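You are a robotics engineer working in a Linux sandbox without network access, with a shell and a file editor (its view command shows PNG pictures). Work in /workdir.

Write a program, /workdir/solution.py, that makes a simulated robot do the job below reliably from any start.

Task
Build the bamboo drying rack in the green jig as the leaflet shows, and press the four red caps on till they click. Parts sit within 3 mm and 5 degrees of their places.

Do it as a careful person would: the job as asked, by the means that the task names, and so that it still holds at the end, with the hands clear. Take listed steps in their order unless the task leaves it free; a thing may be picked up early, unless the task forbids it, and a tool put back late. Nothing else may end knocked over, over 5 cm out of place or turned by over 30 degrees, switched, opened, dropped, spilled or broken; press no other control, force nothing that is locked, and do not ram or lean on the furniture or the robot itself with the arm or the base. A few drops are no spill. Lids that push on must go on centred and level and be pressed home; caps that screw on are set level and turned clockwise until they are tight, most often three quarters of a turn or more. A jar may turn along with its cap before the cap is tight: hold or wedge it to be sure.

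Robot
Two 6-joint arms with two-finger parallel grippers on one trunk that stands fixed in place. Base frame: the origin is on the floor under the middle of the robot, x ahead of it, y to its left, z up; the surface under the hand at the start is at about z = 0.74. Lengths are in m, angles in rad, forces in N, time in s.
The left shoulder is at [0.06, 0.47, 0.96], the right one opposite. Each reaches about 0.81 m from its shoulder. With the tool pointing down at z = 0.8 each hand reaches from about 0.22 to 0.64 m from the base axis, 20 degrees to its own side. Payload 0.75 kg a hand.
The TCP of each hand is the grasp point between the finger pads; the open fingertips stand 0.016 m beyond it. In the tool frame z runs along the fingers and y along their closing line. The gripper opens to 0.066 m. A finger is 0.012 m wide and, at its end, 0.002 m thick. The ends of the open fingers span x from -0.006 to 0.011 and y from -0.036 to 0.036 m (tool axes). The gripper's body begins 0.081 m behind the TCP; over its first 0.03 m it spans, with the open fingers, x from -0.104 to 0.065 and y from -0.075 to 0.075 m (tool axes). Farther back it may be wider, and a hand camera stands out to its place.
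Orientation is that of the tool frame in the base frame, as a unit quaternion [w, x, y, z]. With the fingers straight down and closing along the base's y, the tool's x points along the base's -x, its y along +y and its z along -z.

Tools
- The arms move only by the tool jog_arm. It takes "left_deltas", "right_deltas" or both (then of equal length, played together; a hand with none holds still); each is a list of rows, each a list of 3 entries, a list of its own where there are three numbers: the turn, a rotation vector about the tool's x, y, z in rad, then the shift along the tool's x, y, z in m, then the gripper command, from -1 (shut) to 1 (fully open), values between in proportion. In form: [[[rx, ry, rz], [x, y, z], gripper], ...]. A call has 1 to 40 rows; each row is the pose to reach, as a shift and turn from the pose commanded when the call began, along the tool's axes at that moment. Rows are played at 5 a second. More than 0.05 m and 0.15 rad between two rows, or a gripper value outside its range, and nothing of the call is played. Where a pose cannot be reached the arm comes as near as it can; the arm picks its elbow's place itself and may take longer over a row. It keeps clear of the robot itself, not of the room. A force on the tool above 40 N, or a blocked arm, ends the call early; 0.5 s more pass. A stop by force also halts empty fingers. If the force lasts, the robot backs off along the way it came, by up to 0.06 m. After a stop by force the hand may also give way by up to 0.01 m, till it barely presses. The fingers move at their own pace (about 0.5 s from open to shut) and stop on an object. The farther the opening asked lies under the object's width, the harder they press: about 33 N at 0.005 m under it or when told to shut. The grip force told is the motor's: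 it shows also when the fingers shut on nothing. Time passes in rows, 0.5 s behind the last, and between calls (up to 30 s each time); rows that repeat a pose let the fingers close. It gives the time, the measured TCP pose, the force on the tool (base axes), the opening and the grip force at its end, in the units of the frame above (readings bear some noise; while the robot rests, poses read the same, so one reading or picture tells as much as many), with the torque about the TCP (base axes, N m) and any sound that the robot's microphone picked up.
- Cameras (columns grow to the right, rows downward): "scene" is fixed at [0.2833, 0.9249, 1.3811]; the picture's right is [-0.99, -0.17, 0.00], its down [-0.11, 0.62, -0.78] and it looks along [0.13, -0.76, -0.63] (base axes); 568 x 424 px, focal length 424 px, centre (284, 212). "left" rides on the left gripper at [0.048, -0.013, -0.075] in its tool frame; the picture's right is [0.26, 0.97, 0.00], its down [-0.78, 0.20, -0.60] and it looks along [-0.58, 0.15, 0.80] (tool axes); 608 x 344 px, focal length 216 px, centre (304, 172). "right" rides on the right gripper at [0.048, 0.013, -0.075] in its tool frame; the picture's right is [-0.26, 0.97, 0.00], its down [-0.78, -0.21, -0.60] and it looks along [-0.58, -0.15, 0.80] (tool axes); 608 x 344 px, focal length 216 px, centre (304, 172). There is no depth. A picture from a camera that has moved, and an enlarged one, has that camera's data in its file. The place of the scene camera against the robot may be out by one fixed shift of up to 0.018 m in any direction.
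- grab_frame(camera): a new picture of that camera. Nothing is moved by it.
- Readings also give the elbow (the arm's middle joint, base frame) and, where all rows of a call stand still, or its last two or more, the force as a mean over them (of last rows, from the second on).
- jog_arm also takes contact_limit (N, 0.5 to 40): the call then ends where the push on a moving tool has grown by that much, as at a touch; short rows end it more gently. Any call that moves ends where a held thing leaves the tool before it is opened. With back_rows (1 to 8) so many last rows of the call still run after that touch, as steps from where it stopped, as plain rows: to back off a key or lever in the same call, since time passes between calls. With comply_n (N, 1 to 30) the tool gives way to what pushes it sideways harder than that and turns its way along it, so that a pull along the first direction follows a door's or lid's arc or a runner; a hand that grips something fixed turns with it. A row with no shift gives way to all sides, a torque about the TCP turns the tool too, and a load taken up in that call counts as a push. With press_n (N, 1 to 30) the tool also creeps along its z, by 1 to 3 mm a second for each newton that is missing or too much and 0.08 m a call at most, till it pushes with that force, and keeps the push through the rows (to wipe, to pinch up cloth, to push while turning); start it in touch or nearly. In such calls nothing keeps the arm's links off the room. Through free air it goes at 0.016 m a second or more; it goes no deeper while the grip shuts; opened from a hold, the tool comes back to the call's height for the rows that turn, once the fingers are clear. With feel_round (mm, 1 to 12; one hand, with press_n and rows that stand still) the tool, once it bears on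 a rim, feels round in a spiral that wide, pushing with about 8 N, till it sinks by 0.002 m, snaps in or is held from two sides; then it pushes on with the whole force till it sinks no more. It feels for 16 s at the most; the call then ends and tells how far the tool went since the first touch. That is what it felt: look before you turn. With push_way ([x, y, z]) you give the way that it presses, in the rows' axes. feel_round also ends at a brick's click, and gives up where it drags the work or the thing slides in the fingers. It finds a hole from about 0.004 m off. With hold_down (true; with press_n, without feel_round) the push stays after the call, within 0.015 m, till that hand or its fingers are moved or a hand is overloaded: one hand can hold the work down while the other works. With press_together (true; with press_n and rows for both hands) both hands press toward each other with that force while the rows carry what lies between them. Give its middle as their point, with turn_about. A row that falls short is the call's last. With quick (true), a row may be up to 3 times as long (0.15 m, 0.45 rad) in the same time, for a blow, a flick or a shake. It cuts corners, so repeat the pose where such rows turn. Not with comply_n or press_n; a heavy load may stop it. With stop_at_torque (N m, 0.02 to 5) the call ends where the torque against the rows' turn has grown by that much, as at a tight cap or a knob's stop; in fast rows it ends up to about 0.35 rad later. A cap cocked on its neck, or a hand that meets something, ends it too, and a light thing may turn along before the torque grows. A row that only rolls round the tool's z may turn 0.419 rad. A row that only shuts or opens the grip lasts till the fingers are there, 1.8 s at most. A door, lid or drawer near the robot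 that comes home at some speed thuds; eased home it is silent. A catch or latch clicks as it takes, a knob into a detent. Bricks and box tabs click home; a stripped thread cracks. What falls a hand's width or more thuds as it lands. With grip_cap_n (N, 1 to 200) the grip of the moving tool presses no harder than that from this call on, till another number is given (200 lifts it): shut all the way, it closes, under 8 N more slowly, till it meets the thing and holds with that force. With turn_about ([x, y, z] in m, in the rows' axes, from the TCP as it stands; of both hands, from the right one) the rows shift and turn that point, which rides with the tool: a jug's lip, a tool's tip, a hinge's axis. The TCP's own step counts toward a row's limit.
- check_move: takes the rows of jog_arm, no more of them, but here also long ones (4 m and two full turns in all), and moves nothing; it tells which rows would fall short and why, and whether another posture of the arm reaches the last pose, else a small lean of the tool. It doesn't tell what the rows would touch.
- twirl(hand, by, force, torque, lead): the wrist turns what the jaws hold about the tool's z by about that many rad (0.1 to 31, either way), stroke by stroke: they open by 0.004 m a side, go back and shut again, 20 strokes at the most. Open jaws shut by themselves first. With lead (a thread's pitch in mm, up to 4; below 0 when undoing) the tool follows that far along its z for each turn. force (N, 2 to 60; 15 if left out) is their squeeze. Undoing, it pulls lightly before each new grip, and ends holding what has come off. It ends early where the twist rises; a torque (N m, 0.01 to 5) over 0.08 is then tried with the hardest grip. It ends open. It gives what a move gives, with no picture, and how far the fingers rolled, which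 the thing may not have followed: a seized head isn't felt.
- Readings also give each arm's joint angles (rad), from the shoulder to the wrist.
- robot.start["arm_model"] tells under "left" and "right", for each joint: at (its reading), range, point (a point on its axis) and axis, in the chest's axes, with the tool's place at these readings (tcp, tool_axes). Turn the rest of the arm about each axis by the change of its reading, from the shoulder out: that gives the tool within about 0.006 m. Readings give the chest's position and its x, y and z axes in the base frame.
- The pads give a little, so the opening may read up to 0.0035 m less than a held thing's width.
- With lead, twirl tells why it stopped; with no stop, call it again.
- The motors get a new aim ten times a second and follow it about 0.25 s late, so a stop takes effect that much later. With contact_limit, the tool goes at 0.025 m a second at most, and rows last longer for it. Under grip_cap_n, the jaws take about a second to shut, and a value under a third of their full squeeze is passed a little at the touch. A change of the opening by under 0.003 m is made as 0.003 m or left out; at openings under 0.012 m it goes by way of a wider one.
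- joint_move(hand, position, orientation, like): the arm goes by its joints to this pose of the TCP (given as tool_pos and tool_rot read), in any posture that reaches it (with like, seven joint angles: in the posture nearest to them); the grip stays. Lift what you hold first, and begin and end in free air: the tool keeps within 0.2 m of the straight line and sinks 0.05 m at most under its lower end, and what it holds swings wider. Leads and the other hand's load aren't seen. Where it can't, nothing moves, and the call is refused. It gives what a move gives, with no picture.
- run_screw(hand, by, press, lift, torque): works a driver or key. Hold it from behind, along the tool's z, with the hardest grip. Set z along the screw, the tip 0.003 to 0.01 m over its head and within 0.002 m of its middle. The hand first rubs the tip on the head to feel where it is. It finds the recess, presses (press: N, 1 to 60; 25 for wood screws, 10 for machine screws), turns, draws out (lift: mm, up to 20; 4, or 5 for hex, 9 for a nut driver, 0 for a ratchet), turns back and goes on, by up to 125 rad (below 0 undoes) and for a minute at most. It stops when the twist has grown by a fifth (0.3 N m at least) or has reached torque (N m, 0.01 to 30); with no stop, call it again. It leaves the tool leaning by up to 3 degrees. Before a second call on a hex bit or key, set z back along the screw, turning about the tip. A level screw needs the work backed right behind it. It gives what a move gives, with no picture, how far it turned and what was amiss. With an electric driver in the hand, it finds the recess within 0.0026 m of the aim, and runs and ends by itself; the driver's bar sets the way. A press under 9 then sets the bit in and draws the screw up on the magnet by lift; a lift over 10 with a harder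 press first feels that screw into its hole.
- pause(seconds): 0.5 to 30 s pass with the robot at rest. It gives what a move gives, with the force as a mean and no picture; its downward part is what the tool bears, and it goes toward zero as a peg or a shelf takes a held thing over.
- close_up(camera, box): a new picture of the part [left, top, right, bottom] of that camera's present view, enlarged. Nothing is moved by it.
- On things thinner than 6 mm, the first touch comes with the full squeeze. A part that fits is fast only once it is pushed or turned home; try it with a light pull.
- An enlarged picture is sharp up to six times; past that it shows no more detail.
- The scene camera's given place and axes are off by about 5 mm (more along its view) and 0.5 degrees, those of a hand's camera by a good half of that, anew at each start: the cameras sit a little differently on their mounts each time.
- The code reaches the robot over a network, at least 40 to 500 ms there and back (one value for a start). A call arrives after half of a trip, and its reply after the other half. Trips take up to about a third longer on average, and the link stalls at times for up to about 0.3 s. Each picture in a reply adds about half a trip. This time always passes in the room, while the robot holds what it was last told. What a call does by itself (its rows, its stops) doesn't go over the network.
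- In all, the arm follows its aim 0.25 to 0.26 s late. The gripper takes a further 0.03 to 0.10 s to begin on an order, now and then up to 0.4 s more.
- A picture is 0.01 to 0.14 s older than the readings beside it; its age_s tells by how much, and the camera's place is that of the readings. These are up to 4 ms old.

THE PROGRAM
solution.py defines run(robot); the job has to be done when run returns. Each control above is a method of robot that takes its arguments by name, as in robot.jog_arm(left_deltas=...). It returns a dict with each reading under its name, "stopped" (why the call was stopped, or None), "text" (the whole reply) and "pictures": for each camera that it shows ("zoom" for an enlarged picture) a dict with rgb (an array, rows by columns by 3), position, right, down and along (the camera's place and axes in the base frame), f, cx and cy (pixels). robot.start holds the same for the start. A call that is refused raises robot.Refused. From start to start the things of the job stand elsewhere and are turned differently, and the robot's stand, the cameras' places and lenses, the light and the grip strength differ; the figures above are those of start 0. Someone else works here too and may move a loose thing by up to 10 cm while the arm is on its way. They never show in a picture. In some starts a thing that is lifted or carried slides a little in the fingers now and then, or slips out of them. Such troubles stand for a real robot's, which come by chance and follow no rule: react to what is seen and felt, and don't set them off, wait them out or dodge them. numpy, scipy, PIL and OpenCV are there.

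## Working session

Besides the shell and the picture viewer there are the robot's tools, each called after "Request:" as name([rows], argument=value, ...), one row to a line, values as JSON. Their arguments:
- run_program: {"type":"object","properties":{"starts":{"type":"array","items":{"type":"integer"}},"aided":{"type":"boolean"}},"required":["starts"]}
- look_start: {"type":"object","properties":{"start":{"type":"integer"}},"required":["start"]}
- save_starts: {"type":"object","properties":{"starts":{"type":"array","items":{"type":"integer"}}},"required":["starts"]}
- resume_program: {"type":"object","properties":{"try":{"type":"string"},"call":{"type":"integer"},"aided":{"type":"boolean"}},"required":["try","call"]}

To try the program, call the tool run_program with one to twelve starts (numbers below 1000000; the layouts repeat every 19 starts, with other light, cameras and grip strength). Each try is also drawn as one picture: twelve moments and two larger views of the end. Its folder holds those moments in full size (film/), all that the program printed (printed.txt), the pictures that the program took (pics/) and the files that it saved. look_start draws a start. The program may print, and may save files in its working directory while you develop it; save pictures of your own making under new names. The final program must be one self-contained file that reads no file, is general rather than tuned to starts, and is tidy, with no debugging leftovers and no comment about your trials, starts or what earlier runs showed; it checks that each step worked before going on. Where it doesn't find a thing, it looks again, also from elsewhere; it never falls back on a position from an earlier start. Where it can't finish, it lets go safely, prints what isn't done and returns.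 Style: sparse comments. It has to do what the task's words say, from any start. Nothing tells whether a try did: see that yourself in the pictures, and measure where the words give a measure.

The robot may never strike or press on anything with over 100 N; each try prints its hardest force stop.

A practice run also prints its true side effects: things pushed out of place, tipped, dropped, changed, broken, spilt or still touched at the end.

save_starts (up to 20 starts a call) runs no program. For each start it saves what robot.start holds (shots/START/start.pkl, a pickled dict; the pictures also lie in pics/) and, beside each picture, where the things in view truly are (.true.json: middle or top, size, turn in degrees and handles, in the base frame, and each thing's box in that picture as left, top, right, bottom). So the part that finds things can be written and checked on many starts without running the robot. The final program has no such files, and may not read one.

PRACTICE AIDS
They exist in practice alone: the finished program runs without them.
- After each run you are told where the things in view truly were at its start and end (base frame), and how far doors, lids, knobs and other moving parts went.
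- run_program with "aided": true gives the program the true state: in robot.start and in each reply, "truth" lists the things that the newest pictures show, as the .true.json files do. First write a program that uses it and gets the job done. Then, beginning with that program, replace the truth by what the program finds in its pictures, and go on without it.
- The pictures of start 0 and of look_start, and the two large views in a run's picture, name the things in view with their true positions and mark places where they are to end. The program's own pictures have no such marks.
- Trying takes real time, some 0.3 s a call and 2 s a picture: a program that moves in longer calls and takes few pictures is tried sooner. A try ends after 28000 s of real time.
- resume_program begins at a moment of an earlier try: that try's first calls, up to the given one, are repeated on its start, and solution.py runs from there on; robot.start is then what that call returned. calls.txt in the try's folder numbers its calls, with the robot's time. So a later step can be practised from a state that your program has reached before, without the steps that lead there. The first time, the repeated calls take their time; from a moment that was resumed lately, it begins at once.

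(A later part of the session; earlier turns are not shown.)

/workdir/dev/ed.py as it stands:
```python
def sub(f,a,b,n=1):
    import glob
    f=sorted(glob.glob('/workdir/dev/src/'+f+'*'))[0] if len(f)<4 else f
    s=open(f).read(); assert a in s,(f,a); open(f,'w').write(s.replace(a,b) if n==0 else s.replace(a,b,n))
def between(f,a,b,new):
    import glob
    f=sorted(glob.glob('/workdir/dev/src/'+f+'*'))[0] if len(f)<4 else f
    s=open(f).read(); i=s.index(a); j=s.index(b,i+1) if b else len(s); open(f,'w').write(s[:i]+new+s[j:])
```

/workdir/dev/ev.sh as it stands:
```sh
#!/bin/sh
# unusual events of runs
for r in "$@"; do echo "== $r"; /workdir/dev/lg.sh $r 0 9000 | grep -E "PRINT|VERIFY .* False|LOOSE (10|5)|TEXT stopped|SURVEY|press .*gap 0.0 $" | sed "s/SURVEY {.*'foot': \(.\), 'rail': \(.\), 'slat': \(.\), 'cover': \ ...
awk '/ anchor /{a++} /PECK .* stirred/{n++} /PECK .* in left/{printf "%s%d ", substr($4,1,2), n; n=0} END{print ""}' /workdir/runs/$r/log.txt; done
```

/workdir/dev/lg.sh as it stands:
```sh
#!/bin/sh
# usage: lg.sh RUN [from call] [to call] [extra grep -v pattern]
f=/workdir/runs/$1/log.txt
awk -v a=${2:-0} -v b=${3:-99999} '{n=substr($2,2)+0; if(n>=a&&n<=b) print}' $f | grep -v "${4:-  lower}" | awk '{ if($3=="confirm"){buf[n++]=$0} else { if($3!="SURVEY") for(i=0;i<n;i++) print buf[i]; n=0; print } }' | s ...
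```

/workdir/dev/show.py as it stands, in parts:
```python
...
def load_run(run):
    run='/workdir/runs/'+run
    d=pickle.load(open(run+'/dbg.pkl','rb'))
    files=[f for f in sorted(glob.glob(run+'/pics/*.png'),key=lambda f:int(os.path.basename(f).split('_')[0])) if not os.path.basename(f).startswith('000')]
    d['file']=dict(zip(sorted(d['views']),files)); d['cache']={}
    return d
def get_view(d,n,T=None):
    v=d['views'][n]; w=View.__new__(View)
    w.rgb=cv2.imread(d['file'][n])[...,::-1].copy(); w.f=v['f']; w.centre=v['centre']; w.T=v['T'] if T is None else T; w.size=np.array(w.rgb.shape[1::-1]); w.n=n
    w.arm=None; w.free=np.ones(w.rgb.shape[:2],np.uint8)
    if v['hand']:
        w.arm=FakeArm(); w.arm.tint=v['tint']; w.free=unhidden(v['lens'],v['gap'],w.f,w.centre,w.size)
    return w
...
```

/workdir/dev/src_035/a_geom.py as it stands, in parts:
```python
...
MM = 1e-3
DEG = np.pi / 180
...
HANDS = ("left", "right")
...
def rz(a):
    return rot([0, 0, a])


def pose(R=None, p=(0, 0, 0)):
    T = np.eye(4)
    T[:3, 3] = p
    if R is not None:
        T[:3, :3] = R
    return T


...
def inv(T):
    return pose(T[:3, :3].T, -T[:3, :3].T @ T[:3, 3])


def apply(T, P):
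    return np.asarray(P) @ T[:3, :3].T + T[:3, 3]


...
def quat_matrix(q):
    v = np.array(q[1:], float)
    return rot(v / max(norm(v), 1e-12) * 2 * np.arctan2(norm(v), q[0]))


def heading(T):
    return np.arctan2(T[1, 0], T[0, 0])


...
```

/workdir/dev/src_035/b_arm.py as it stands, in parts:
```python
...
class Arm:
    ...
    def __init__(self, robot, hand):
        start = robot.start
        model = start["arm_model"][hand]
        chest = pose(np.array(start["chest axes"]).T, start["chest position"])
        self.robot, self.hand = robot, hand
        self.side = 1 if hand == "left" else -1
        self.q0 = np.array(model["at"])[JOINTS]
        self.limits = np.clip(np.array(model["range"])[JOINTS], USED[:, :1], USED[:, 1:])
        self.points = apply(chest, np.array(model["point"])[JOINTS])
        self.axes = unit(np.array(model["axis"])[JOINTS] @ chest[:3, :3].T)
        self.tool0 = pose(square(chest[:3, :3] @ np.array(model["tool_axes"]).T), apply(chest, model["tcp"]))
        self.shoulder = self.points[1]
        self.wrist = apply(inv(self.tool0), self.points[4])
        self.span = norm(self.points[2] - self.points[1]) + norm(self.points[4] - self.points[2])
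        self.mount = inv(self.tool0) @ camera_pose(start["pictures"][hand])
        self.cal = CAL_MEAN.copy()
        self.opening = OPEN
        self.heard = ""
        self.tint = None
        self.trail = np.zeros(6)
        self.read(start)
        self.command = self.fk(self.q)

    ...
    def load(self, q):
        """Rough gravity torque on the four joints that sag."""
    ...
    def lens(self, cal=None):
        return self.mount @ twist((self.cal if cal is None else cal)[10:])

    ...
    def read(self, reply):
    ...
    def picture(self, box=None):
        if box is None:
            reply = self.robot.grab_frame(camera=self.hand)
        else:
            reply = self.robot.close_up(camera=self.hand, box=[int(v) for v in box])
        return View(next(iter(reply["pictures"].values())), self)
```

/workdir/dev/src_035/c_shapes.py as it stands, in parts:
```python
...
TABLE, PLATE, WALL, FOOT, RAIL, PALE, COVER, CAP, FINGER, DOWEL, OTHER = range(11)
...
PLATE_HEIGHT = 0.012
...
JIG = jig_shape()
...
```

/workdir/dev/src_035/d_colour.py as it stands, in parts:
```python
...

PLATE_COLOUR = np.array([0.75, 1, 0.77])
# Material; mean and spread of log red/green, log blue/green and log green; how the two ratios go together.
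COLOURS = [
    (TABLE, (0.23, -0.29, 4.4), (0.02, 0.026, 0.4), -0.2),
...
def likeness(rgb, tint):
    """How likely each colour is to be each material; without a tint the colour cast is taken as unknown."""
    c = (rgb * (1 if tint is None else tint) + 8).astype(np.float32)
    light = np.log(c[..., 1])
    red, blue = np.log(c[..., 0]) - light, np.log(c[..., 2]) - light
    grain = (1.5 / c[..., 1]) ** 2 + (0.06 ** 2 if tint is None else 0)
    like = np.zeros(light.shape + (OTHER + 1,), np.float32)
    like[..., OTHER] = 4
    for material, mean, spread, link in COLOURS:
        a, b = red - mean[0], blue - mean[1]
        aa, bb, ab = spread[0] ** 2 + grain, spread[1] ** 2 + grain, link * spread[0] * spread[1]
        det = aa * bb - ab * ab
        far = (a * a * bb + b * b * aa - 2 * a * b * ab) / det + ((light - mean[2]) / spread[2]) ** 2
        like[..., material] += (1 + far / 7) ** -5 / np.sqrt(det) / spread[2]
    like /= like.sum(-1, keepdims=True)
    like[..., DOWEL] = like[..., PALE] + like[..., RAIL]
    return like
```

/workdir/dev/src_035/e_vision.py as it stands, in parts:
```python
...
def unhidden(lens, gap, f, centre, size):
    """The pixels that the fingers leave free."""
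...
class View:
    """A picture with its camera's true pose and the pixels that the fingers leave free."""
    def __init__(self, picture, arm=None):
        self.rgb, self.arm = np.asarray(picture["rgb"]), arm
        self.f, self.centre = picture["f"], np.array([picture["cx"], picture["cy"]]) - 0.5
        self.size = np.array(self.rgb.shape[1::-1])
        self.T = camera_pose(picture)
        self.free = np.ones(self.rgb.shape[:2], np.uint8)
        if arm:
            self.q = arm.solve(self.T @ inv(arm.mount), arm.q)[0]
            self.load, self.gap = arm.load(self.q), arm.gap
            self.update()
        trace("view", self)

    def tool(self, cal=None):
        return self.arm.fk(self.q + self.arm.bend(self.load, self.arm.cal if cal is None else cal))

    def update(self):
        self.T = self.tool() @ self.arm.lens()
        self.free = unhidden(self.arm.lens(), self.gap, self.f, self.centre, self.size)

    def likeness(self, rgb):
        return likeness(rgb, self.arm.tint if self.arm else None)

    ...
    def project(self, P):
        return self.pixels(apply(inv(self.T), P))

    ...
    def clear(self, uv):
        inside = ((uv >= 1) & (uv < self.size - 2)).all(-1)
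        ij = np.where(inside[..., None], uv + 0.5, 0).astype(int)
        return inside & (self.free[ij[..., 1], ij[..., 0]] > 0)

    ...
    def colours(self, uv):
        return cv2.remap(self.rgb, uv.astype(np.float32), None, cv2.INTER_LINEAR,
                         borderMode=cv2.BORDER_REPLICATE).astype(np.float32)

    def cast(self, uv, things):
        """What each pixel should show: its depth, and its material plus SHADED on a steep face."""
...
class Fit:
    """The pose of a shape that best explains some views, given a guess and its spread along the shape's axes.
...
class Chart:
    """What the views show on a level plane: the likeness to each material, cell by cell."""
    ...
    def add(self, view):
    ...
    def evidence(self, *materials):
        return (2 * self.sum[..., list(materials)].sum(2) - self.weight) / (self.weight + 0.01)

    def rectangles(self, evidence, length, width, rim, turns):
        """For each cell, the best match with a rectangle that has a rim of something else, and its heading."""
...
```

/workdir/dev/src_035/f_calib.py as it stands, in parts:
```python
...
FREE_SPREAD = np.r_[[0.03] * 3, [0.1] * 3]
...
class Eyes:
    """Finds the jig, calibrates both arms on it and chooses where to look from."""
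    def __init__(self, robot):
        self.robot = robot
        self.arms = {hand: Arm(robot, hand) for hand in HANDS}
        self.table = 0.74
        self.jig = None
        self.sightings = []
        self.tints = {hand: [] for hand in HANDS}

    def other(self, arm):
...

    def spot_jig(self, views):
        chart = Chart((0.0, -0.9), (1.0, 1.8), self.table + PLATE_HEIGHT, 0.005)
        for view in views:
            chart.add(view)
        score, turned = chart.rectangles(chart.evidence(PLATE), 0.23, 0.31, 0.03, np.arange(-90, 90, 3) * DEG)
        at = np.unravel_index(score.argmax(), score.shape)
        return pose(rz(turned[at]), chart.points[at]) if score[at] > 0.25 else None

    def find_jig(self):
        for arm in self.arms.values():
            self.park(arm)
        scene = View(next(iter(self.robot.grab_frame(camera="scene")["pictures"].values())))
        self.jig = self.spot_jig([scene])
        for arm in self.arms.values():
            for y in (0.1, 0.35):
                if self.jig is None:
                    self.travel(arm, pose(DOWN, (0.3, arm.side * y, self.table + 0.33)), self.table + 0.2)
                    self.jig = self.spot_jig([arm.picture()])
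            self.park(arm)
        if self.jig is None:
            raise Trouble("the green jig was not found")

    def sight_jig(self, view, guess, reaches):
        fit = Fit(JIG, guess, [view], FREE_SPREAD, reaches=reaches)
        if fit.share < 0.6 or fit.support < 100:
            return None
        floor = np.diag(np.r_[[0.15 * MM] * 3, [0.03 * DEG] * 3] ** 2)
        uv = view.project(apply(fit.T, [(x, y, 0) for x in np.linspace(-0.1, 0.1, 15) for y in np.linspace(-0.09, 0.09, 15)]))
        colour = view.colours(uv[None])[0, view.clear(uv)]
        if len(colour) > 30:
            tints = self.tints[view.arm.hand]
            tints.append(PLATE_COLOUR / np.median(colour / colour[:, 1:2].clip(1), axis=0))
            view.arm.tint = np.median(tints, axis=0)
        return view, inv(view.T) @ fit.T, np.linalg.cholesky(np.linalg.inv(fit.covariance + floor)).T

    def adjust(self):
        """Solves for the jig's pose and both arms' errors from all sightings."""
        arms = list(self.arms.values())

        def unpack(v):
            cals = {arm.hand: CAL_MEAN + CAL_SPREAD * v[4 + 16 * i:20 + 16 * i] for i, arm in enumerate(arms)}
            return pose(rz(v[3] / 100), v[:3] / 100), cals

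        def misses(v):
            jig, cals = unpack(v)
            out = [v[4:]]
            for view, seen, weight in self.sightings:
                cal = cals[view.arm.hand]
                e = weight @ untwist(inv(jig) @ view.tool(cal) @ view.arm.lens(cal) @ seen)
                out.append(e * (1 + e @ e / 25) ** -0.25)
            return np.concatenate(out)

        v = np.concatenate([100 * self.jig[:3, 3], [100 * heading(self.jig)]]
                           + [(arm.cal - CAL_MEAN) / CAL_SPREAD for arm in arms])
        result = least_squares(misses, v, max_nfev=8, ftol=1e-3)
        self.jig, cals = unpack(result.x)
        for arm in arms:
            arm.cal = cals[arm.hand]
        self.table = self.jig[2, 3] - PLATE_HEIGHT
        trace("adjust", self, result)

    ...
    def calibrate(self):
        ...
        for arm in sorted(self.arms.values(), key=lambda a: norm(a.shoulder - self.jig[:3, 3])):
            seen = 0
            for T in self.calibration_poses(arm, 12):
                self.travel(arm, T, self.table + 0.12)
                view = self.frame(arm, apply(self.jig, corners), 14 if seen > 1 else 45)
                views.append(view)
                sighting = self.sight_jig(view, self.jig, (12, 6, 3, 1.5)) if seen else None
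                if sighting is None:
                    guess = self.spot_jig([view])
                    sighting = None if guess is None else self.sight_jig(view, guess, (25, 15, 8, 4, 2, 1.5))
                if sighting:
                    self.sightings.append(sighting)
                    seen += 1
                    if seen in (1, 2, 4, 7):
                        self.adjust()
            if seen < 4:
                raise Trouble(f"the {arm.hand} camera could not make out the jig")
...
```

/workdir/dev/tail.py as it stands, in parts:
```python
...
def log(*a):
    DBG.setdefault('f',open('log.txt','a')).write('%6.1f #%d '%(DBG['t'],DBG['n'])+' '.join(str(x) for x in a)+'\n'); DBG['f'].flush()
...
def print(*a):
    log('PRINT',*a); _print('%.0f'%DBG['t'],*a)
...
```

```bash
cd /workdir; cat runs/036_start31/log.txt | cut -c1-200 | head; ls runs/036_start31/pics | grep png | head -30; python - <<'E'
import cv2,glob,numpy as np
fs=sorted(glob.glob('/workdir/runs/036_start31/pics/*.png'))
ims=[cv2.resize(cv2.imread(f),(456,258)) for f in fs[3:12]]
while len(ims)%3: ims.append(ims[0]*0)
cv2.imwrite('/workdir/pics/a.png',np.vstack([np.hstack(ims[i:i+3]) for i in range(0,len(ims),3)]))
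E
```

```text
  46.8 #27 PRINT Stopped: the left camera could not make out the jig. Not done: foot, foot, rail, rail, slat, slat, slat, slat, slat, cover, cover, cap, cap, cap, cap.
000_left.png
000_right.png
000_scene.png
004_scene.png
006_zoom.png
009_zoom.png
012_zoom.png
014_zoom.png
017_zoom.png
019_zoom.png
022_zoom.png
024_zoom.png
027_zoom.png
029_zoom.png
032_zoom.png
034_zoom.png
```

View /workdir/pics/a.png

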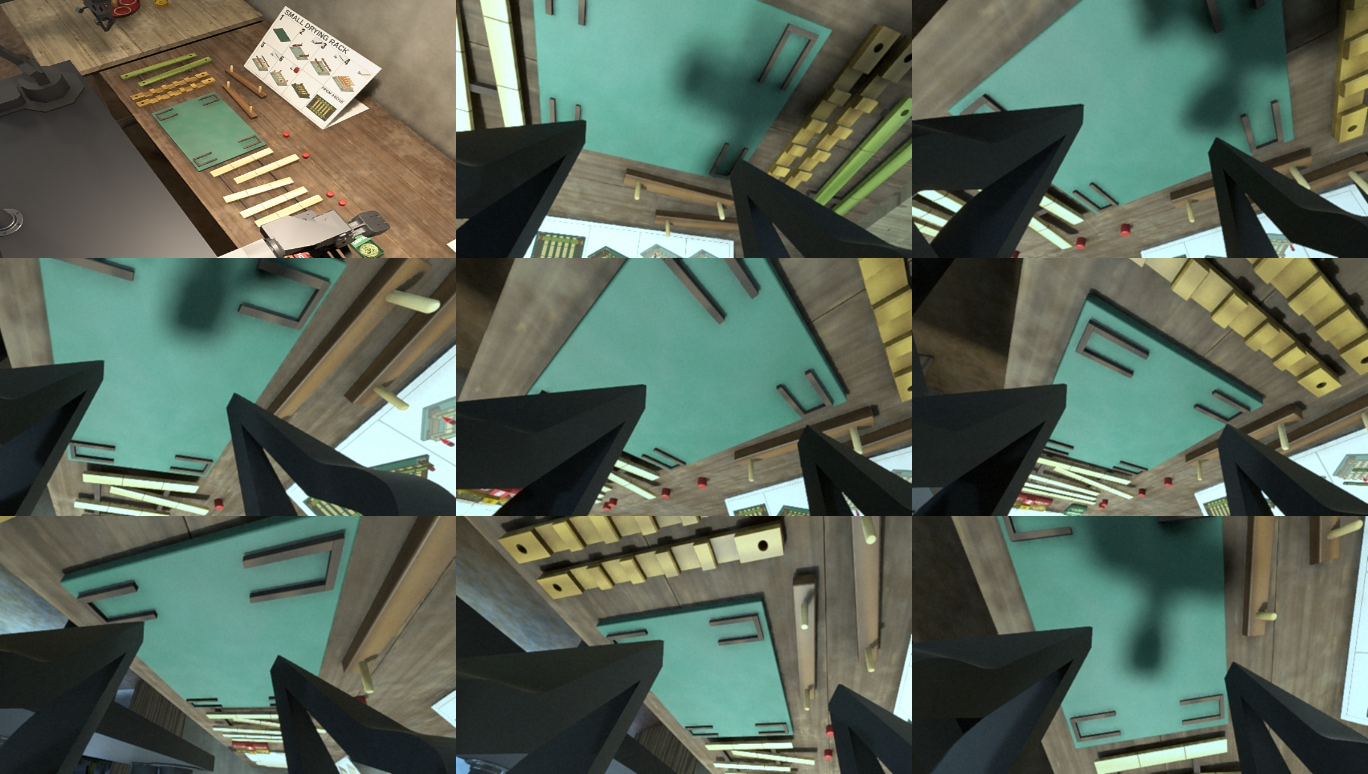

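```bash
cd /workdir; ls shots | tr '\n' ' '; cat dev/lib.py | head -50; python - <<'E'
import pickle,glob,numpy as np,os,cv2
seen=set()
for r in sorted(glob.glob('/workdir/runs/0[23]*'))[::-1]:
    s=r.split('start')[-1]
    if s in seen or not os.path.exists(r+'/dbg.pkl'): continue
    d=pickle.load(open(r+'/dbg.pkl','rb'))
    t={}
    for n,v in d['views'].items():
        if v['hand'] and v.get('tint') is not None: t[v['hand']]=np.log(v['tint'])[[0,2]].round(2).tolist()
    if len(t)==2: seen.add(s); print(s,t)
im=cv2.imread('/workdir/runs/036_start31/pics/006_zoom.png')[...,::-1].astype(float)
c=np.median(im[50:150,180:280].reshape(-1,3),0); print(c,np.log(np.array([.75,1,.77])/(c/c[1])))
E
```

```text
0 1 10 11 12 13 14 15 16 17 18 2 3 4 5 6 7 8 9 import pickle,glob,sys,os
import numpy as np
np.set_printoptions(precision=4,suppress=True,linewidth=200)
def trace(*a): pass
_src=''.join(open(f).read() for f in sorted(glob.glob('/workdir/dev/src/*.py')))
exec(compile(_src,'src','exec'))
def load_views(path):
    d=pickle.load(open(path+'/views.pkl','rb'))
    vs=[]
    for v in d['views']:
        w=View.__new__(View); w.__dict__.update(v); w.arm=None; w.size=np.array(w.rgb.shape[1::-1]); vs.append(w)
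    d['views']=vs
    return d
KIND={'dowelled foot':'foot','notched rail':'rail','green cover strip':'cover','bamboo slat':'slat','dowel cap':'cap'}
def truth_pose(t):
    k=KIND[t['name']]; h={'foot':.054}.get(k,SHAPES[k].height)
    return k,pose(rz((t['yaw']+(90 if k=='foot' else 0))*DEG),np.array(t['centre'])-[0,0,h/2])
def save(ims,name='a',cols=3,scale=1):
    H=max(i.shape[0] for i in ims);W=max(i.shape[1] for i in ims)
    rows=(len(ims)+cols-1)//cols
    o=np.zeros((rows*H,min(cols,len(ims))*W,3),np.uint8)
    for j,i in enumerate(ims): o[j//cols*H:j//cols*H+i.shape[0],j%cols*W:j%cols*W+i.shape[1]]=i
    if scale!=1: o=cv2.resize(o,None,fx=scale,fy=scale,interpolation=cv2.INTER_AREA if scale<1 else cv2.INTER_LINEAR)
    cv2.imwrite('/workdir/pics/%s.png'%name,o[...,::-1])
class FakeArm: pass
def add_tint(d):
    for h in HANDS:
        a=FakeArm(); a.hand=h; cs=[]
        for v in d['views'][:d['n0']]:
            if v.hand==h:
                P=apply(d['jig'],[(x,y,0) for x in np.linspace(-.1,.1,12) for y in np.linspace(-.09,.09,12)])
                uv=v.project(P); cs.append(v.colours(uv[None])[0][v.clear(uv)])
        c=np.vstack(cs); a.tint=PLATE_COLOUR/np.median(c/c[:,1:2].clip(1),0)
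        for v in d['views']:
            if v.hand==h: v.arm=a
PAL=np.array([(90,70,60),(0,150,150),(90,90,255),(255,90,0),(255,220,0),(255,255,255),(0,255,0),(255,0,100),(0,0,0),(0,0,0),(160,0,255)],float)
def classmap(v): return (v.likeness(cv2.blur(v.rgb,(2,2)).astype(np.float32))@PAL).astype(np.uint8)
def overlay(view,shape,T,match=None,S=4,size=(600,340),cm=False,others=()):
    P,uv,normal,scale=visible(view,*shape.outline(apply(inv(T),view.T[:3,3])),T,[(shape,T)]+list(others))
    if not len(uv): return np.zeros((size[1],size[0],3),np.uint8)
    c=(uv.min(0)+uv.max(0))/2
    S=min(S,*(np.array(size)/(uv.max(0)-uv.min(0)+20)))
    M=np.array([[S,0,size[0]/2-S*c[0]],[0,S,size[1]/2-S*c[1]]])
    im=cv2.warpAffine(classmap(view) if cm else view.rgb,M,size,flags=cv2.INTER_CUBIC)
    for p in uv: cv2.circle(im,tuple(((M@[*p,1])*8).round().astype(int)),6,(0,255,255),-1,cv2.LINE_AA,3)
    if match is not None:
        for p in match[1]: cv2.circle(im,tuple(((M@[*p,1])*8).round().astype(int)),6,(255,0,255),-1,cv2.LINE_AA,3)
    return im
35 {'left': [0.01, -0.01], 'right': [-0.01, 0.01]}
32 {'left': [-0.01, -0.03], 'right': [0.03, -0.03]}
28 {'left': [0.03, -0.03], 'right': [0.02, -0.02]}
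34 {'left': [0.03, -0.01], 'right': [0.12, -0.01]}
29 {'left': [0.08, -0.07], 'right': [0.1, -0.05]}
26 {'left': [0.07, -0.03], 'right': [0.06, -0.01]}
20 {'left': [-0.01, -0.04], 'right': [0.05, -0.04]}
33 {'left': [0.02, -0.0], 'right': [0.05, 0.02]}
24 {'left': [-0.0, -0.01], 'right': [0.05, -0.02]}
9 {'left': [0.02, -0.0], 'right': [0.03, -0.01]}
0 {'left': [-0.03, 0.05], 'right': [0.0, 0.06]}
27 {'left': [0.07, -0.12], 'right': [0.05, -0.1]}
6 {'left': [-0.0, 0.0], 'right': [0.01, 0.03]}
2 {'left': [-0.03, 0.01], 'right': [-0.08, 0.05]}
18 {'left': [0.02, 0.03], 'right': [0.05, 0.03]}
11 {'left': [0.02, 0.01], 'right': [0.04, 0.04]}
4 {'left': [-0.06, 0.03], 'right': [-0.05, 0.09]}
3 {'left': [0.01, 0.0], 'right': [0.06, 0.01]}
5 {'left': [0.02, -0.1], 'right': [0.05, -0.04]}
1 {'left': [0.02, -0.0], 'right': [0.06, -0.01]}
[117. 184. 168.] [ 0.16507975  0.         -0.17039299]
```

```bash
cd /workdir; python - <<'E'
exec(open('dev/ed.py').read())
sub('d_','''    """How likely each colour is to be each material; without a tint the colour cast is taken as unknown."""
    c = (rgb * (1 if tint is None else tint) + 8).astype(np.float32)''','''    """How likely each colour is to be each material; the tint undoes the camera's colour cast."""
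    c = (rgb * tint + 8).astype(np.float32)''')
sub('d_','''(1.5 / c[..., 1]) ** 2 + (0.06 ** 2 if tint is None else 0)''','''(1.5 / c[..., 1]) ** 2''')
sub('d_','''PLATE_COLOUR = np.array([0.75, 1, 0.77])
''','''PLATE_COLOUR = np.array([0.75, 1, 0.77])
TINTS = np.exp([(red, 0, blue) for red in np.arange(-2, 3) * 0.12 for blue in np.arange(-3, 4) * 0.1])
''')
f='/workdir/dev/src/e_vision.py'
sub(f,'''        self.free = np.ones(self.rgb.shape[:2], np.uint8)
        if arm:''','''        self.free, self.tint = np.ones(self.rgb.shape[:2], np.uint8), np.ones(3)
        if arm:''')
sub(f,'''        self.T = self.tool() @ self.arm.lens()
''','''        self.T, self.tint = self.tool() @ self.arm.lens(), self.arm.tint
''')
sub(f,'''likeness(rgb, self.arm.tint if self.arm else None)''','''likeness(rgb, self.tint)''')
sub('b_','self.tint = None','self.tint = np.ones(3)')
between('f_','    def spot_jig','    def find_jig','''    def spot_jig(self, view):
        """Where the view shows the plate, whatever its colour cast, or None."""
        best, least = None, 0.25
        for view.tint in TINTS:
            chart = Chart((0.0, -0.9), (1.0, 1.8), self.table + PLATE_HEIGHT, 0.006)
            chart.add(view)
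            score, turned = chart.rectangles(chart.evidence(PLATE), 0.23, 0.31, 0.03, np.arange(-90, 90, 3) * DEG)
            at = np.unravel_index(score.argmax(), score.shape)
            if score[at] > least:
                best, least = pose(rz(turned[at]), chart.points[at]), score[at]
        return best

''')
sub('f_','self.spot_jig([scene])','self.spot_jig(scene)')
sub('f_','self.spot_jig([arm.picture()])','self.spot_jig(arm.picture())')
sub('f_','self.spot_jig([view])','self.spot_jig(view)')
between('f_','    def sight_jig','    def adjust','''    def sight_jig(self, view, guess, reaches):
        """Measures the jig's pose in the view, and the camera's colour cast on its plate."""
        grid = np.linspace(-0.09, 0.09, 15)
        uv = view.project(apply(guess, [(x, y, 0) for x in grid for y in grid]))
        colour = view.colours(uv[None])[0, view.clear(uv)].clip(1)
        if len(colour) < 30:
            return None
        view.tint = PLATE_COLOUR / np.median(colour / colour[:, 1:2], axis=0)
        fit = Fit(JIG, guess, [view], FREE_SPREAD, reaches=reaches)
        if fit.share < 0.6 or fit.support < 100:
            return None
        floor = np.diag(np.r_[[0.15 * MM] * 3, [0.03 * DEG] * 3] ** 2)
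        return view, inv(view.T) @ fit.T, np.linalg.cholesky(np.linalg.inv(fit.covariance + floor)).T

''')
sub('f_','''            arm.cal = cals[arm.hand]
''','''            arm.cal = cals[arm.hand]
            arm.tint = np.median([view.tint for view, *_ in self.sightings if view.arm is arm] or [arm.tint], axis=0)
''')
sub('f_','''        self.tints = {hand: [] for hand in HANDS}
''','')
E
grep -n "tint" dev/*.py | grep -v "^dev/t_\|exp_" | cut -c1-160; sed -n '/def calibrate/,$p' dev/src/f_calib.py; grep -n "calibrate()" dev/src/*
```

```text
dev/gm.py:8:    p=X[m==PLATE]; tint=np.array([.75,1,.77])/np.median(p/p[:,1:2].clip(1),0)
dev/gm.py:12:            c=cv2.blur(v.rgb,(2,2))[cv2.erode(1-v.free,np.ones((21,21),np.uint8))>0].astype(float)[::97]; c2=c*tint
dev/gm.py:16:    Xs.append((X+np.random.uniform(-.5,.5,X.shape)).clip(0)*tint);ms.append(m)
dev/lib.py:26:def add_tint(d):
dev/lib.py:33:        c=np.vstack(cs); a.tint=PLATE_COLOUR/np.median(c/c[:,1:2].clip(1),0)
dev/show.py:14:        w.arm=FakeArm(); w.arm.tint=v['tint']; w.free=unhidden(v['lens'],v['gap'],w.f,w.centre,w.size)
dev/tail.py:75:    pickle.dump(dict(joints=DBG.get('joints'),cmp=DBG.get('cmp'),truths=DBG.get('truths'),paths=DBG.get('paths'),fits=DBG['fits'],views={v.n:dict
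    def calibrate(self):
        corners = np.array([(x, y, 0) for x in (-0.115, 0.115) for y in (-0.155, 0.155)])
        views = []
        for arm in sorted(self.arms.values(), key=lambda a: norm(a.shoulder - self.jig[:3, 3])):
            seen = 0
            for T in self.calibration_poses(arm, 12):
                self.travel(arm, T, self.table + 0.12)
                view = self.frame(arm, apply(self.jig, corners), 14 if seen > 1 else 45)
                views.append(view)
                sighting = self.sight_jig(view, self.jig, (12, 6, 3, 1.5)) if seen else None
                if sighting is None:
                    guess = self.spot_jig(view)
                    sighting = None if guess is None else self.sight_jig(view, guess, (25, 15, 8, 4, 2, 1.5))
                if sighting:
                    self.sightings.append(sighting)
                    seen += 1
                    if seen in (1, 2, 4, 7):
                        self.adjust()
            if seen < 4:
                raise Trouble(f"the {arm.hand} camera could not make out the jig")
            self.park(arm)
        self.adjust()
        for view in views:
            view.update()
        self.sightings = [s for s in (self.sight_jig(view, self.jig, (3, 1.5)) for view in views) if s]
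        self.adjust()
        for view in views:
            view.update()
        return views

dev/src/i_build.py:532:        self.calibrate()
```

Request:
save_starts(starts=[1000,1001,1002,1003,1004,1005,1006,1007,1008,1009,1010,1011,1012,1013,1014,1015,1016,1017,1018,1019])

```text
shots/1000: start.pkl, pics/000_scene.true.json, pics/000_right.true.json, pics/000_left.true.json
shots/1001: start.pkl, pics/000_scene.true.json, pics/000_right.true.json, pics/000_left.true.json
shots/1002: start.pkl, pics/000_scene.true.json, pics/000_right.true.json, pics/000_left.true.json
shots/1003: start.pkl, pics/000_scene.true.json, pics/000_right.true.json, pics/000_left.true.json
shots/1004: start.pkl, pics/000_scene.true.json, pics/000_right.true.json, pics/000_left.true.json
shots/1005: start.pkl, pics/000_scene.true.json, pics/000_right.true.json, pics/000_left.true.json
shots/1006: start.pkl, pics/000_scene.true.json, pics/000_right.true.json, pics/000_left.true.json
shots/1007: start.pkl, pics/000_scene.true.json, pics/000_right.true.json, pics/000_left.true.json
shots/1008: start.pkl, pics/000_scene.true.json, pics/000_right.true.json, pics/000_left.true.json
shots/1009: start.pkl, pics/000_scene.true.json, pics/000_right.true.json, pics/000_left.true.json
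shots/1010: start.pkl, pics/000_scene.true.json, pics/000_right.true.json, pics/000_left.true.json
shots/1011: start.pkl, pics/000_scene.true.json, pics/000_right.true.json, pics/000_left.true.json
shots/1012: start.pkl, pics/000_scene.true.json, pics/000_right.true.json, pics/000_left.true.json
shots/1013: start.pkl, pics/000_scene.true.json, pics/000_right.true.json, pics/000_left.true.json
shots/1014: start.pkl, pics/000_scene.true.json, pics/000_right.true.json, pics/000_left.true.json
shots/1015: start.pkl, pics/000_scene.true.json, pics/000_right.true.json, pics/000_left.true.json
shots/1016: start.pkl, pics/000_scene.true.json, pics/000_right.true.json, pics/000_left.true.json
shots/1017: start.pkl, pics/000_scene.true.json, pics/000_right.true.json, pics/000_left.true.json
shots/1018: start.pkl, pics/000_scene.true.json, pics/000_right.true.json, pics/000_left.true.json
shots/1019: start.pkl, pics/000_scene.true.json, pics/000_right.true.json, pics/000_left.true.json
```

Request:
save_starts(starts=[1020,1021,1022,1023,1024,1025,1026,1027,1028,1029,1030,1031,1032,1033,1034,1035,1036,1037,1038,1039])

```text
shots/1020: start.pkl, pics/000_scene.true.json, pics/000_right.true.json, pics/000_left.true.json
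shots/1021: start.pkl, pics/000_scene.true.json, pics/000_right.true.json, pics/000_left.true.json
shots/1022: start.pkl, pics/000_scene.true.json, pics/000_right.true.json, pics/000_left.true.json
shots/1023: start.pkl, pics/000_scene.true.json, pics/000_right.true.json, pics/000_left.true.json
shots/1024: start.pkl, pics/000_scene.true.json, pics/000_right.true.json, pics/000_left.true.json
shots/1025: start.pkl, pics/000_scene.true.json, pics/000_right.true.json, pics/000_left.true.json
shots/1026: start.pkl, pics/000_scene.true.json, pics/000_right.true.json, pics/000_left.true.json
shots/1027: start.pkl, pics/000_scene.true.json, pics/000_right.true.json, pics/000_left.true.json
shots/1028: start.pkl, pics/000_scene.true.json, pics/000_right.true.json, pics/000_left.true.json
shots/1029: start.pkl, pics/000_scene.true.json, pics/000_right.true.json, pics/000_left.true.json
shots/1030: start.pkl, pics/000_scene.true.json, pics/000_right.true.json, pics/000_left.true.json
shots/1031: start.pkl, pics/000_scene.true.json, pics/000_right.true.json, pics/000_left.true.json
shots/1032: start.pkl, pics/000_scene.true.json, pics/000_right.true.json, pics/000_left.true.json
shots/1033: start.pkl, pics/000_scene.true.json, pics/000_right.true.json, pics/000_left.true.json
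shots/1034: start.pkl, pics/000_scene.true.json, pics/000_right.true.json, pics/000_left.true.json
shots/1035: start.pkl, pics/000_scene.true.json, pics/000_right.true.json, pics/000_left.true.json
shots/1036: start.pkl, pics/000_scene.true.json, pics/000_right.true.json, pics/000_left.true.json
shots/1037: start.pkl, pics/000_scene.true.json, pics/000_right.true.json, pics/000_left.true.json
shots/1038: start.pkl, pics/000_scene.true.json, pics/000_right.true.json, pics/000_left.true.json
shots/1039: start.pkl, pics/000_scene.true.json, pics/000_right.true.json, pics/000_left.true.json
```

Request:
save_starts(starts=[1040,1041,1042,1043,1044,1045,1046,1047,1048,1049,1050,1051,1052,1053,1054,1055,1056,1057,1058,1059])

```text
shots/1040: start.pkl, pics/000_scene.true.json, pics/000_right.true.json, pics/000_left.true.json
shots/1041: start.pkl, pics/000_scene.true.json, pics/000_right.true.json, pics/000_left.true.json
shots/1042: start.pkl, pics/000_scene.true.json, pics/000_right.true.json, pics/000_left.true.json
shots/1043: start.pkl, pics/000_scene.true.json, pics/000_right.true.json, pics/000_left.true.json
shots/1044: start.pkl, pics/000_scene.true.json, pics/000_right.true.json, pics/000_left.true.json
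shots/1045: start.pkl, pics/000_scene.true.json, pics/000_right.true.json, pics/000_left.true.json
shots/1046: start.pkl, pics/000_scene.true.json, pics/000_right.true.json, pics/000_left.true.json
shots/1047: start.pkl, pics/000_scene.true.json, pics/000_right.true.json, pics/000_left.true.json
shots/1048: start.pkl, pics/000_scene.true.json, pics/000_right.true.json, pics/000_left.true.json
shots/1049: start.pkl, pics/000_scene.true.json, pics/000_right.true.json, pics/000_left.true.json
shots/1050: start.pkl, pics/000_scene.true.json, pics/000_right.true.json, pics/000_left.true.json
shots/1051: start.pkl, pics/000_scene.true.json, pics/000_right.true.json, pics/000_left.true.json
shots/1052: start.pkl, pics/000_scene.true.json, pics/000_right.true.json, pics/000_left.true.json
shots/1053: start.pkl, pics/000_scene.true.json, pics/000_right.true.json, pics/000_left.true.json
shots/1054: start.pkl, pics/000_scene.true.json, pics/000_right.true.json, pics/000_left.true.json
shots/1055: start.pkl, pics/000_scene.true.json, pics/000_right.true.json, pics/000_left.true.json
shots/1056: start.pkl, pics/000_scene.true.json, pics/000_right.true.json, pics/000_left.true.json
shots/1057: start.pkl, pics/000_scene.true.json, pics/000_right.true.json, pics/000_left.true.json
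shots/1058: start.pkl, pics/000_scene.true.json, pics/000_right.true.json, pics/000_left.true.json
shots/1059: start.pkl, pics/000_scene.true.json, pics/000_right.true.json, pics/000_left.true.json
```

```bash
cd /workdir; python - <<'E'
exec(open('dev/ed.py').read())
sub('f_','''        for view in views:
            view.update()
        return views
''','')
import re
s=open('dev/show.py').read().replace("w.arm=None; w.free","w.arm=None; w.tint=np.ones(3) if v['tint'] is None else v['tint']; w.free"); open('dev/show.py','w').write(s)
E
cat > dev/t_cast.py <<'E'
exec(open('/workdir/dev/lib.py').read())
import time
JIGS={}
for ls,p in (((0,6,16),(.36,.165)),((1,3,5,7,9,11,12,14),(.41,.115)),((10,13),(.41,.165)),((2,),(.41,.215)),((4,8,15,17),(.41,.315)),((18,),(.46,.165))):
    for l in ls: JIGS[l]=p
class E: table=.74
rows=[]
for s in range(1000,1060):
    st=pickle.load(open('/workdir/shots/%d/start.pkl'%s,'rb'))
    J=pose(None,(*JIGS[s%19],.752)); out='%d'%s
    for cam in ('scene','left'):
        v=View(st['pictures'][cam]); grid=np.linspace(-.09,.09,15)
        if cam=='left':
            lens=inv(pose(quat_matrix(st['left_tool_rot']),st['left_tool_pos']))@v.T
            v.free=unhidden(lens,.066,v.f,v.centre,v.size)
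        uv=v.project(apply(J,[(x,y,0) for x in grid for y in grid])); c=v.colours(uv[None])[0,v.clear(uv)].clip(1)
        if len(c)<30: out+=' %s hidden'%cam; continue
        t=np.log(PLATE_COLOUR/np.median(c/c[:,1:2],0)); 
        t0=time.time(); T=Eyes.spot_jig(E,v) if len(sys.argv)>1 else None
        out+=' | %s %5.2f %5.2f g %3.0f'%(cam,t[0],t[2],np.median(c[:,1]))+(' None' if T is None else ' err %3.0f %3.0f %3.0f %.0fs'%(*(T[:2,3]-J[:2,3])*1e3,heading(T)/DEG,time.time()-t0))
        rows.append((cam=='left',t[0],t[2],np.log(np.median(c[:,1]))))
    if len(sys.argv)>1: print(out,flush=True)
R=np.array(rows)
for k in (0,1): r=R[R[:,0]==k,1:]; print(len(r),r.mean(0),r.std(0),r.min(0),r.max(0))
E
python dev/t_cast.py
```

```text
60 [-0.1068 -0.0583  4.6523] [0.1587 0.0734 0.2617] [-0.4085 -0.2299  3.6889] [0.1574 0.0528 5.0626]
60 [ 0.0164 -0.0157  4.7898] [0.0436 0.0342 0.1763] [-0.087  -0.1049  4.3041] [0.1178 0.0835 5.0876]
```

```bash
cd /workdir; sed -i 's/range(1000,1060)/range(1000,1024)/' dev/t_cast.py; python dev/t_cast.py 1; python - <<'E'
import sys
sys.argv=['x']
exec(open('/workdir/dev/show.py').read().split("if __name__")[0])
d=load_run('036_start31')
class E: table=.74
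for n in sorted(d['views'])[:5]:
    v=get_view(d,n); T=Eyes.spot_jig(E,v)
    if T is not None:
        s=Eyes.sight_jig(E,v,T,(25,15,8,4,2,1.5)); print(n,T[:2,3],heading(T)/DEG,np.log(v.tint),s and (v.T@s[1])[:3,3])
    else: print(n,None)
E
```

```text
1000 | scene -0.32 -0.21 g  79 err -320 227   0 10s | left  0.06 -0.03 g 128 err -14 -13   3 9s
1001 | scene  0.05 -0.07 g  81 err -20  15   0 9s | left  0.06  0.02 g  76 err -26 -27  -3 9s
1002 | scene  0.10 -0.05 g 140 err  -8 -13   0 10s | left  0.02 -0.03 g 147 err   4  17   3 9s
1003 | scene  0.02 -0.01 g 120 err  -8  -9  -3 10s | left  0.06 -0.04 g 137 err  10  39  -6 9s
1004 | scene  0.04 -0.05 g 138 err  18  15   0 10s | left  0.07 -0.07 g 160 err   0  -9  -3 8s
1005 | scene -0.04 -0.06 g  84 err  10   9   0 10s | left  0.07 -0.02 g 102 err -32 -15   3 9s
1006 | scene -0.38 -0.07 g  59 err   8  81 -81 10s | left  0.02  0.02 g 137 err  14 -15   0 9s
1007 | scene -0.02 -0.05 g  94 err -12   3   0 10s | left  0.02 -0.02 g 106 err   0   9  -6 9s
1008 | scene  0.16 -0.13 g 119 err  16  17   0 11s | left  0.05 -0.04 g 140 err  22  -7   0 10s
1009 | scene  0.02 -0.02 g 114 err  -2 -17   0 10s | left  0.02 -0.00 g 130 err -14   7   6 9s
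1010 | scene -0.29 -0.01 g  99 err  -8  -1   0 9s | left  0.00 -0.00 g 130 err  -2  11   3 10s
1011 | scene  0.02  0.01 g 146 err  10  -3   0 9s | left -0.06  0.01 g 121 err  10  21  -3 9s
1012 | scene -0.30 -0.23 g  90 err  -2   5   0 10s | left -0.03 -0.03 g 105 err -26 -37  -3 10s
1013 | scene -0.02  0.01 g 149 err  -6  -9   0 10s | left  0.01 -0.01 g 133 err   0   9  -3 9s
1014 | scene -0.31 -0.16 g  90 err  82 -61 -60 10s | left  0.01 -0.01 g 100 err -14  -1  -3 10s
1015 | scene -0.09  0.01 g 152 err  16   3   0 10s | left -0.06  0.02 g 162 err -14  -9  -3 10s
1016 | scene -0.02 -0.05 g 121 err  22 -13   0 10s | left -0.06 -0.00 g 103 err  -2  -7   0 9s
1017 | scene -0.32 -0.16 g  60 err -290 -321   0 10s | left  0.03 -0.01 g 150 err -20   3   0 9s
1018 | scene  0.02 -0.02 g 133 err  -2  11   0 9s | left -0.02 -0.01 g 156 err -20 -25  -3 9s
1019 | scene -0.35 -0.16 g  88 err  46  47 -54 10s | left -0.02  0.00 g 100 err  -8 -13   6 9s
1020 | scene  0.07 -0.04 g  85 err -20   9   0 10s | left  0.12 -0.04 g  74 err -20 -21  -3 10s
1021 | scene -0.33 -0.07 g  88 err -344 179   0 9s | left  0.00 -0.03 g 147 err  -2  17   0 9s
1022 | scene  0.03 -0.03 g  99 err  10  27   0 10s | left  0.00 -0.02 g 106 err  16  33  -3 9s
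1023 | scene -0.38 -0.14 g  82 err -300 159   0 10s | left -0.06 -0.02 g 123 err   6  -9  -3 10s
24 [-0.1097 -0.0724  4.6155] [0.1777 0.0684 0.2649] [-0.384  -0.2299  4.0775] [0.1574 0.0137 5.0239]
24 [ 0.0136 -0.016   4.7981] [0.0462 0.0207 0.2111] [-0.0622 -0.0655  4.3041] [0.1178 0.0203 5.0876]
3 [0.426 0.126] 0.0 [ 0.0114  0.     -0.011 ] [0.4273 0.1262 0.757 ]
5 [0.39  0.108] 3.0 [ 0.2254  0.     -0.1501] [0.396  0.109  0.7456]
7 [0.402 0.108] 12.0 [ 0.2231  0.     -0.1532] [0.4095 0.1161 0.7497]
9 [0.414 0.09 ] 9.0 [ 0.1655  0.     -0.1663] None
11 [0.42  0.114] 9.0 [ 0.2124  0.     -0.1539] [0.4231 0.1168 0.758 ]
```

```bash
cd /workdir; python - <<'E'
exec(open('dev/ed.py').read())
sub('d_','np.arange(-3, 4) * 0.1','np.arange(-2, 3) * 0.1')
sub('f_','''    def spot_jig(self, view):
        """Where the view shows the plate, whatever its colour cast, or None."""
        best, least = None, 0.25
''','''    def spot_jig(self, view, least=0.25):
        """Where the view shows the plate, whatever its colour cast, or None."""
        best = None
''')
sub('f_','''chart.points[at]), score[at]
        return best''','''chart.points[at]), score[at]
        trace("spot", least)
        return best''')
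sub('f_','self.table + PLATE_HEIGHT, 0.006)','self.table + PLATE_HEIGHT, 0.008)')
E
cat > /tmp/t.py <<'E'
import sys
sys.argv=['x']
exec(open('/workdir/dev/show.py').read().split("if __name__")[0])
def trace(k,*a):
    if k=='spot': print('%.2f'%a[0],end=' ')
class E: table=.74
for s in (1000,1006,1014,1017,1019,1021,1023):
    st=pickle.load(open('/workdir/shots/%d/start.pkl'%s,'rb')); Eyes.spot_jig(E,View(st['pictures']['scene']),0)
print()
for r in sorted(glob.glob('/workdir/runs/03[356]*')+glob.glob('/workdir/runs/027*')):
    d=load_run(os.path.basename(r)); n=sorted(d['views'])[0]
    T=Eyes.spot_jig(E,get_view(d,n),0); print(T[:2,3],'%.0f'%(heading(T)/DEG),end=' | ')
E
time python /tmp/t.py
```

```text
0.43 0.35 0.41 0.38 0.43 0.40 0.32 
0.86 [0.408 0.132] 0 | 0.86 [0.464 0.164] 0 | 0.81 [0.392 0.212] -3 | 0.85 [0.36  0.172] 0 | 0.61 [0.416 0.124] 0 | 0.89 [0.424 0.172] 0 | 0.84 [0.408 0.124] 0 | 0.92 [0.4   0.308] 0 | 0.57 [0.384 0.124] 0 | 0.76 [0.408 0.132] -3 | 0.89 [0.424 0.172] 0 | 0.92 [0.4   0.308] 0 | 0.84 [0.424 0.108] 0 | 0.82 [0.432 0.132] 0 | 0.40 [0.064 0.044] -6 | 0.81 [0.36  0.156] 3 | 
real	1m41.678s
user	1m36.711s
sys	0m1.330s
```

```bash
cd /workdir; dev/ev.sh 036_start32 036_start35 036_start28 | cut -c1-2500
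```

```text
== 036_start32
#82 SURVEY 22524 | #182 LOOSE 5 fit 119 [0.2 -2.5 -2.9] share 0.85 n 137 | #675 VERIFY slat False [-1.7 0.4 -0.1] yaw 179.4 | #680 VERIFY slat False [-1.5 0.7 0. ] yaw 179.5 | #718 VERIFY slat False [0.2 2.7 3.9] yaw -0.2 | #718 VERIFY slat False [1.2 1.9 6.8] yaw -0.4 | #764 VERIFY slat False [-0.4 1.2 3.7] yaw -0.5 | #764 VERIFY slat False [0.1 2.6 3.8] yaw -0.3 | #764 VERIFY slat False [1.3 1.5 7.2] yaw -0.5 | #813 VERIFY slat False [0.4 2.2 4. ] yaw -0.3 | #813 VERIFY slat False [1.2 1.2 5.5] yaw -0.5 | #847 VERIFY slat False [0.3 2.4 4. ] yaw -0.4 | #1256 VERIFY slat False [-1. 0.7 3.8] yaw -0.3 | #1256 VERIFY slat False [-0.6 2.1 4.1] yaw -0.3 | #1274 VERIFY slat False [-1. 0.6 3.5] yaw -0.3 | #1274 VERIFY slat False [-0.4 2.4 4.4] yaw -0.3 | #1278 VERIFY slat False [-36.4 1.3 1.5] yaw -0.5 | #1278 PRINT Trouble: a slat is out of place under the covers. | #1310 SURVEY 00300 | #1318 VERIFY slat False [-37.1 0.4 1.4] yaw -0.5 | #1318 PRINT Trouble: a slat is out of place under the covers. | #1350 SURVEY 00300 | #1358 VERIFY slat False [-36.7 0.2 1.3] yaw -0.5 | #1358 PRINT Trouble: a slat is out of place under the covers. | #1390 SURVEY 00300 | #1408 VERIFY slat False [-0.5 2.4 4.1] yaw -0.3 | #1416 VERIFY slat False [-36.2 0.9 1. ] yaw -0.6 | #1416 PRINT Trouble: a slat is out of place under the covers. | #1422 VERIFY slat False [-0.9 0.8 3.8] yaw -0.3 | #1448 SURVEY 00300 | #1456 VERIFY slat False [-36.5 0.5 1.6] yaw -0.5 | #1456 PRINT Trouble: a slat is out of place under the covers. | #1488 SURVEY 00300 | #1496 VERIFY slat False [-36.8 0.5 1.7] yaw -0.5 | #1496 PRINT Trouble: a slat is out of place under the covers. | #1528 SURVEY 00300 | #1546 VERIFY slat False [-0.2 1.9 8.7] yaw 0.1 | #1546 VERIFY slat False [-0.5 2.4 4.3] yaw -0.3 |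 
ra2 ra1 sl2 sl4 sl2 sl3 sl1 co2 co3 ca3 ca3 ca1 ca2 
== 036_start35
#79 SURVEY 22524 | #259 PRINT Trouble: a rail has been moved. | #292 SURVEY 01524 | #1074 VERIFY slat False [-1.7 -1.1 0.2] yaw -0.5 | #1074 VERIFY slat False [-1.3 -0.2 0. ] yaw -0.3 | #1088 VERIFY slat False [-1.8 -1.2 0.3] yaw -0.5 | #1098 VERIFY slat False [-1.8 -1.4 0.3] yaw -0.5 | 
ra1 ra2 sl1 sl1 sl2 sl1 sl3 co1 co1 ca2 ca2 ca3 ca2 
== 036_start28
#79 SURVEY 22524 | #138 LOOSE 5 fit 111 [-0.5 -0.3 -1.4] share 0.88 n 171 | #539 VERIFY slat False [-1.8 -1.1 0. ] yaw -179.9 | #544 VERIFY slat False [-1.9 -0.5 0.2] yaw -179.9 | #958 VERIFY slat False [-1.3 -1.1 0.2] yaw -179.9 | 
ra1 ra1 sl1 sl2 sl2 sl1 sl1 co1 co2 ca2 ca2 ca3 ca1 
```

```bash
cd /workdir; dev/lg.sh 036_start32 710 719 | grep -v "anchor" | cut -c1-170; cp runs/036_start32/pics/004_scene.png pics/b.png
```

```text
#712 confirm slat fit 297 [402.7 83.3 778.9] yaw 178.9 roll 0.0 pitch 0.3 share 0.94 shown 1.00 colour 0.87
#712 VERIFY slat True [-0.4 0.4 0.1] yaw 179.5 roll -0.0 pitch 0.0
#718 confirm slat fit 310 [403.3 167.8 781.7] yaw -1.1 roll -0.1 pitch 0.0 share 0.89 shown 0.75 colour 0.97
#718 VERIFY slat True [-0.6 -0.3 0. ] yaw -0.5 roll -0.0 pitch -0.0
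#718 confirm slat fit 317 [403.5 127.6 782.5] yaw -0.9 roll -0.2 pitch -0.0 share 0.98 shown 0.90 colour 0.98
#718 VERIFY slat False [0.2 2.7 3.9] yaw -0.2 roll -0.2 pitch -0.0
#718 confirm slat fit 321 [405.4 210.8 785.4] yaw -1.0 roll -0.9 pitch 1.4 share 0.88 shown 0.60 colour 0.90
#718 VERIFY slat False [1.2 1.9 6.8] yaw -0.4 roll -0.9 pitch 1.4
#718 confirm slat fit 324 [402.2 82.9 778. ] yaw 179.0 roll 0.2 pitch 0.0 share 0.98 shown 1.00 colour 0.86
#718 VERIFY slat True [-0.9 0.4 -0. ] yaw 179.5 roll 0.0 pitch 0.0
#718 confirm slat fit 326 [405.2 251.3 776.4] yaw -1.0 roll -0.0 pitch -0.0 share 0.95 shown 1.00 colour 0.91
#718 VERIFY slat True [0.7 0.5 -0. ] yaw -0.5 roll 0.0 pitch -0.0
```

View /workdir/pics/b.png

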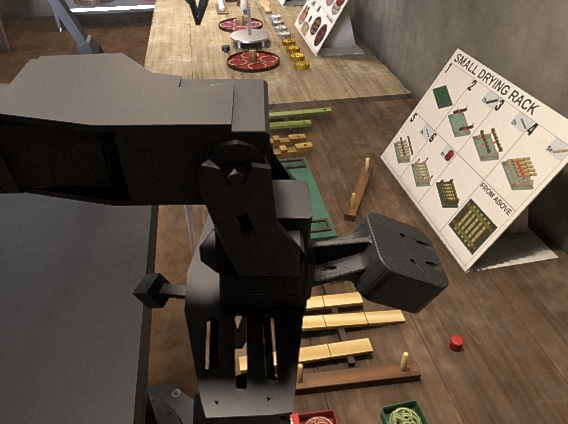

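```bash
cd /workdir; python dev/show.py 036_start32 317 321; dev/lg.sh 036_start32 713 718 | head -8| cut -c1-170
```

```text
#718 confirm slat fit 310 [403.3 167.8 781.7] yaw -1.1 roll -0.1 pitch 0.0 share 0.89 shown 0.75 colour 0.97
#718 VERIFY slat True [-0.6 -0.3 0. ] yaw -0.5 roll -0.0 pitch -0.0
#718 confirm slat fit 317 [403.5 127.6 782.5] yaw -0.9 roll -0.2 pitch -0.0 share 0.98 shown 0.90 colour 0.98
#718 VERIFY slat False [0.2 2.7 3.9] yaw -0.2 roll -0.2 pitch -0.0
#718 confirm slat fit 321 [405.4 210.8 785.4] yaw -1.0 roll -0.9 pitch 1.4 share 0.88 shown 0.60 colour 0.90
#718 VERIFY slat False [1.2 1.9 6.8] yaw -0.4 roll -0.9 pitch 1.4
#718 confirm slat fit 324 [402.2 82.9 778. ] yaw 179.0 roll 0.2 pitch 0.0 share 0.98 shown 1.00 colour 0.86
#718 VERIFY slat True [-0.9 0.4 -0. ] yaw 179.5 roll 0.0 pitch 0.0
```

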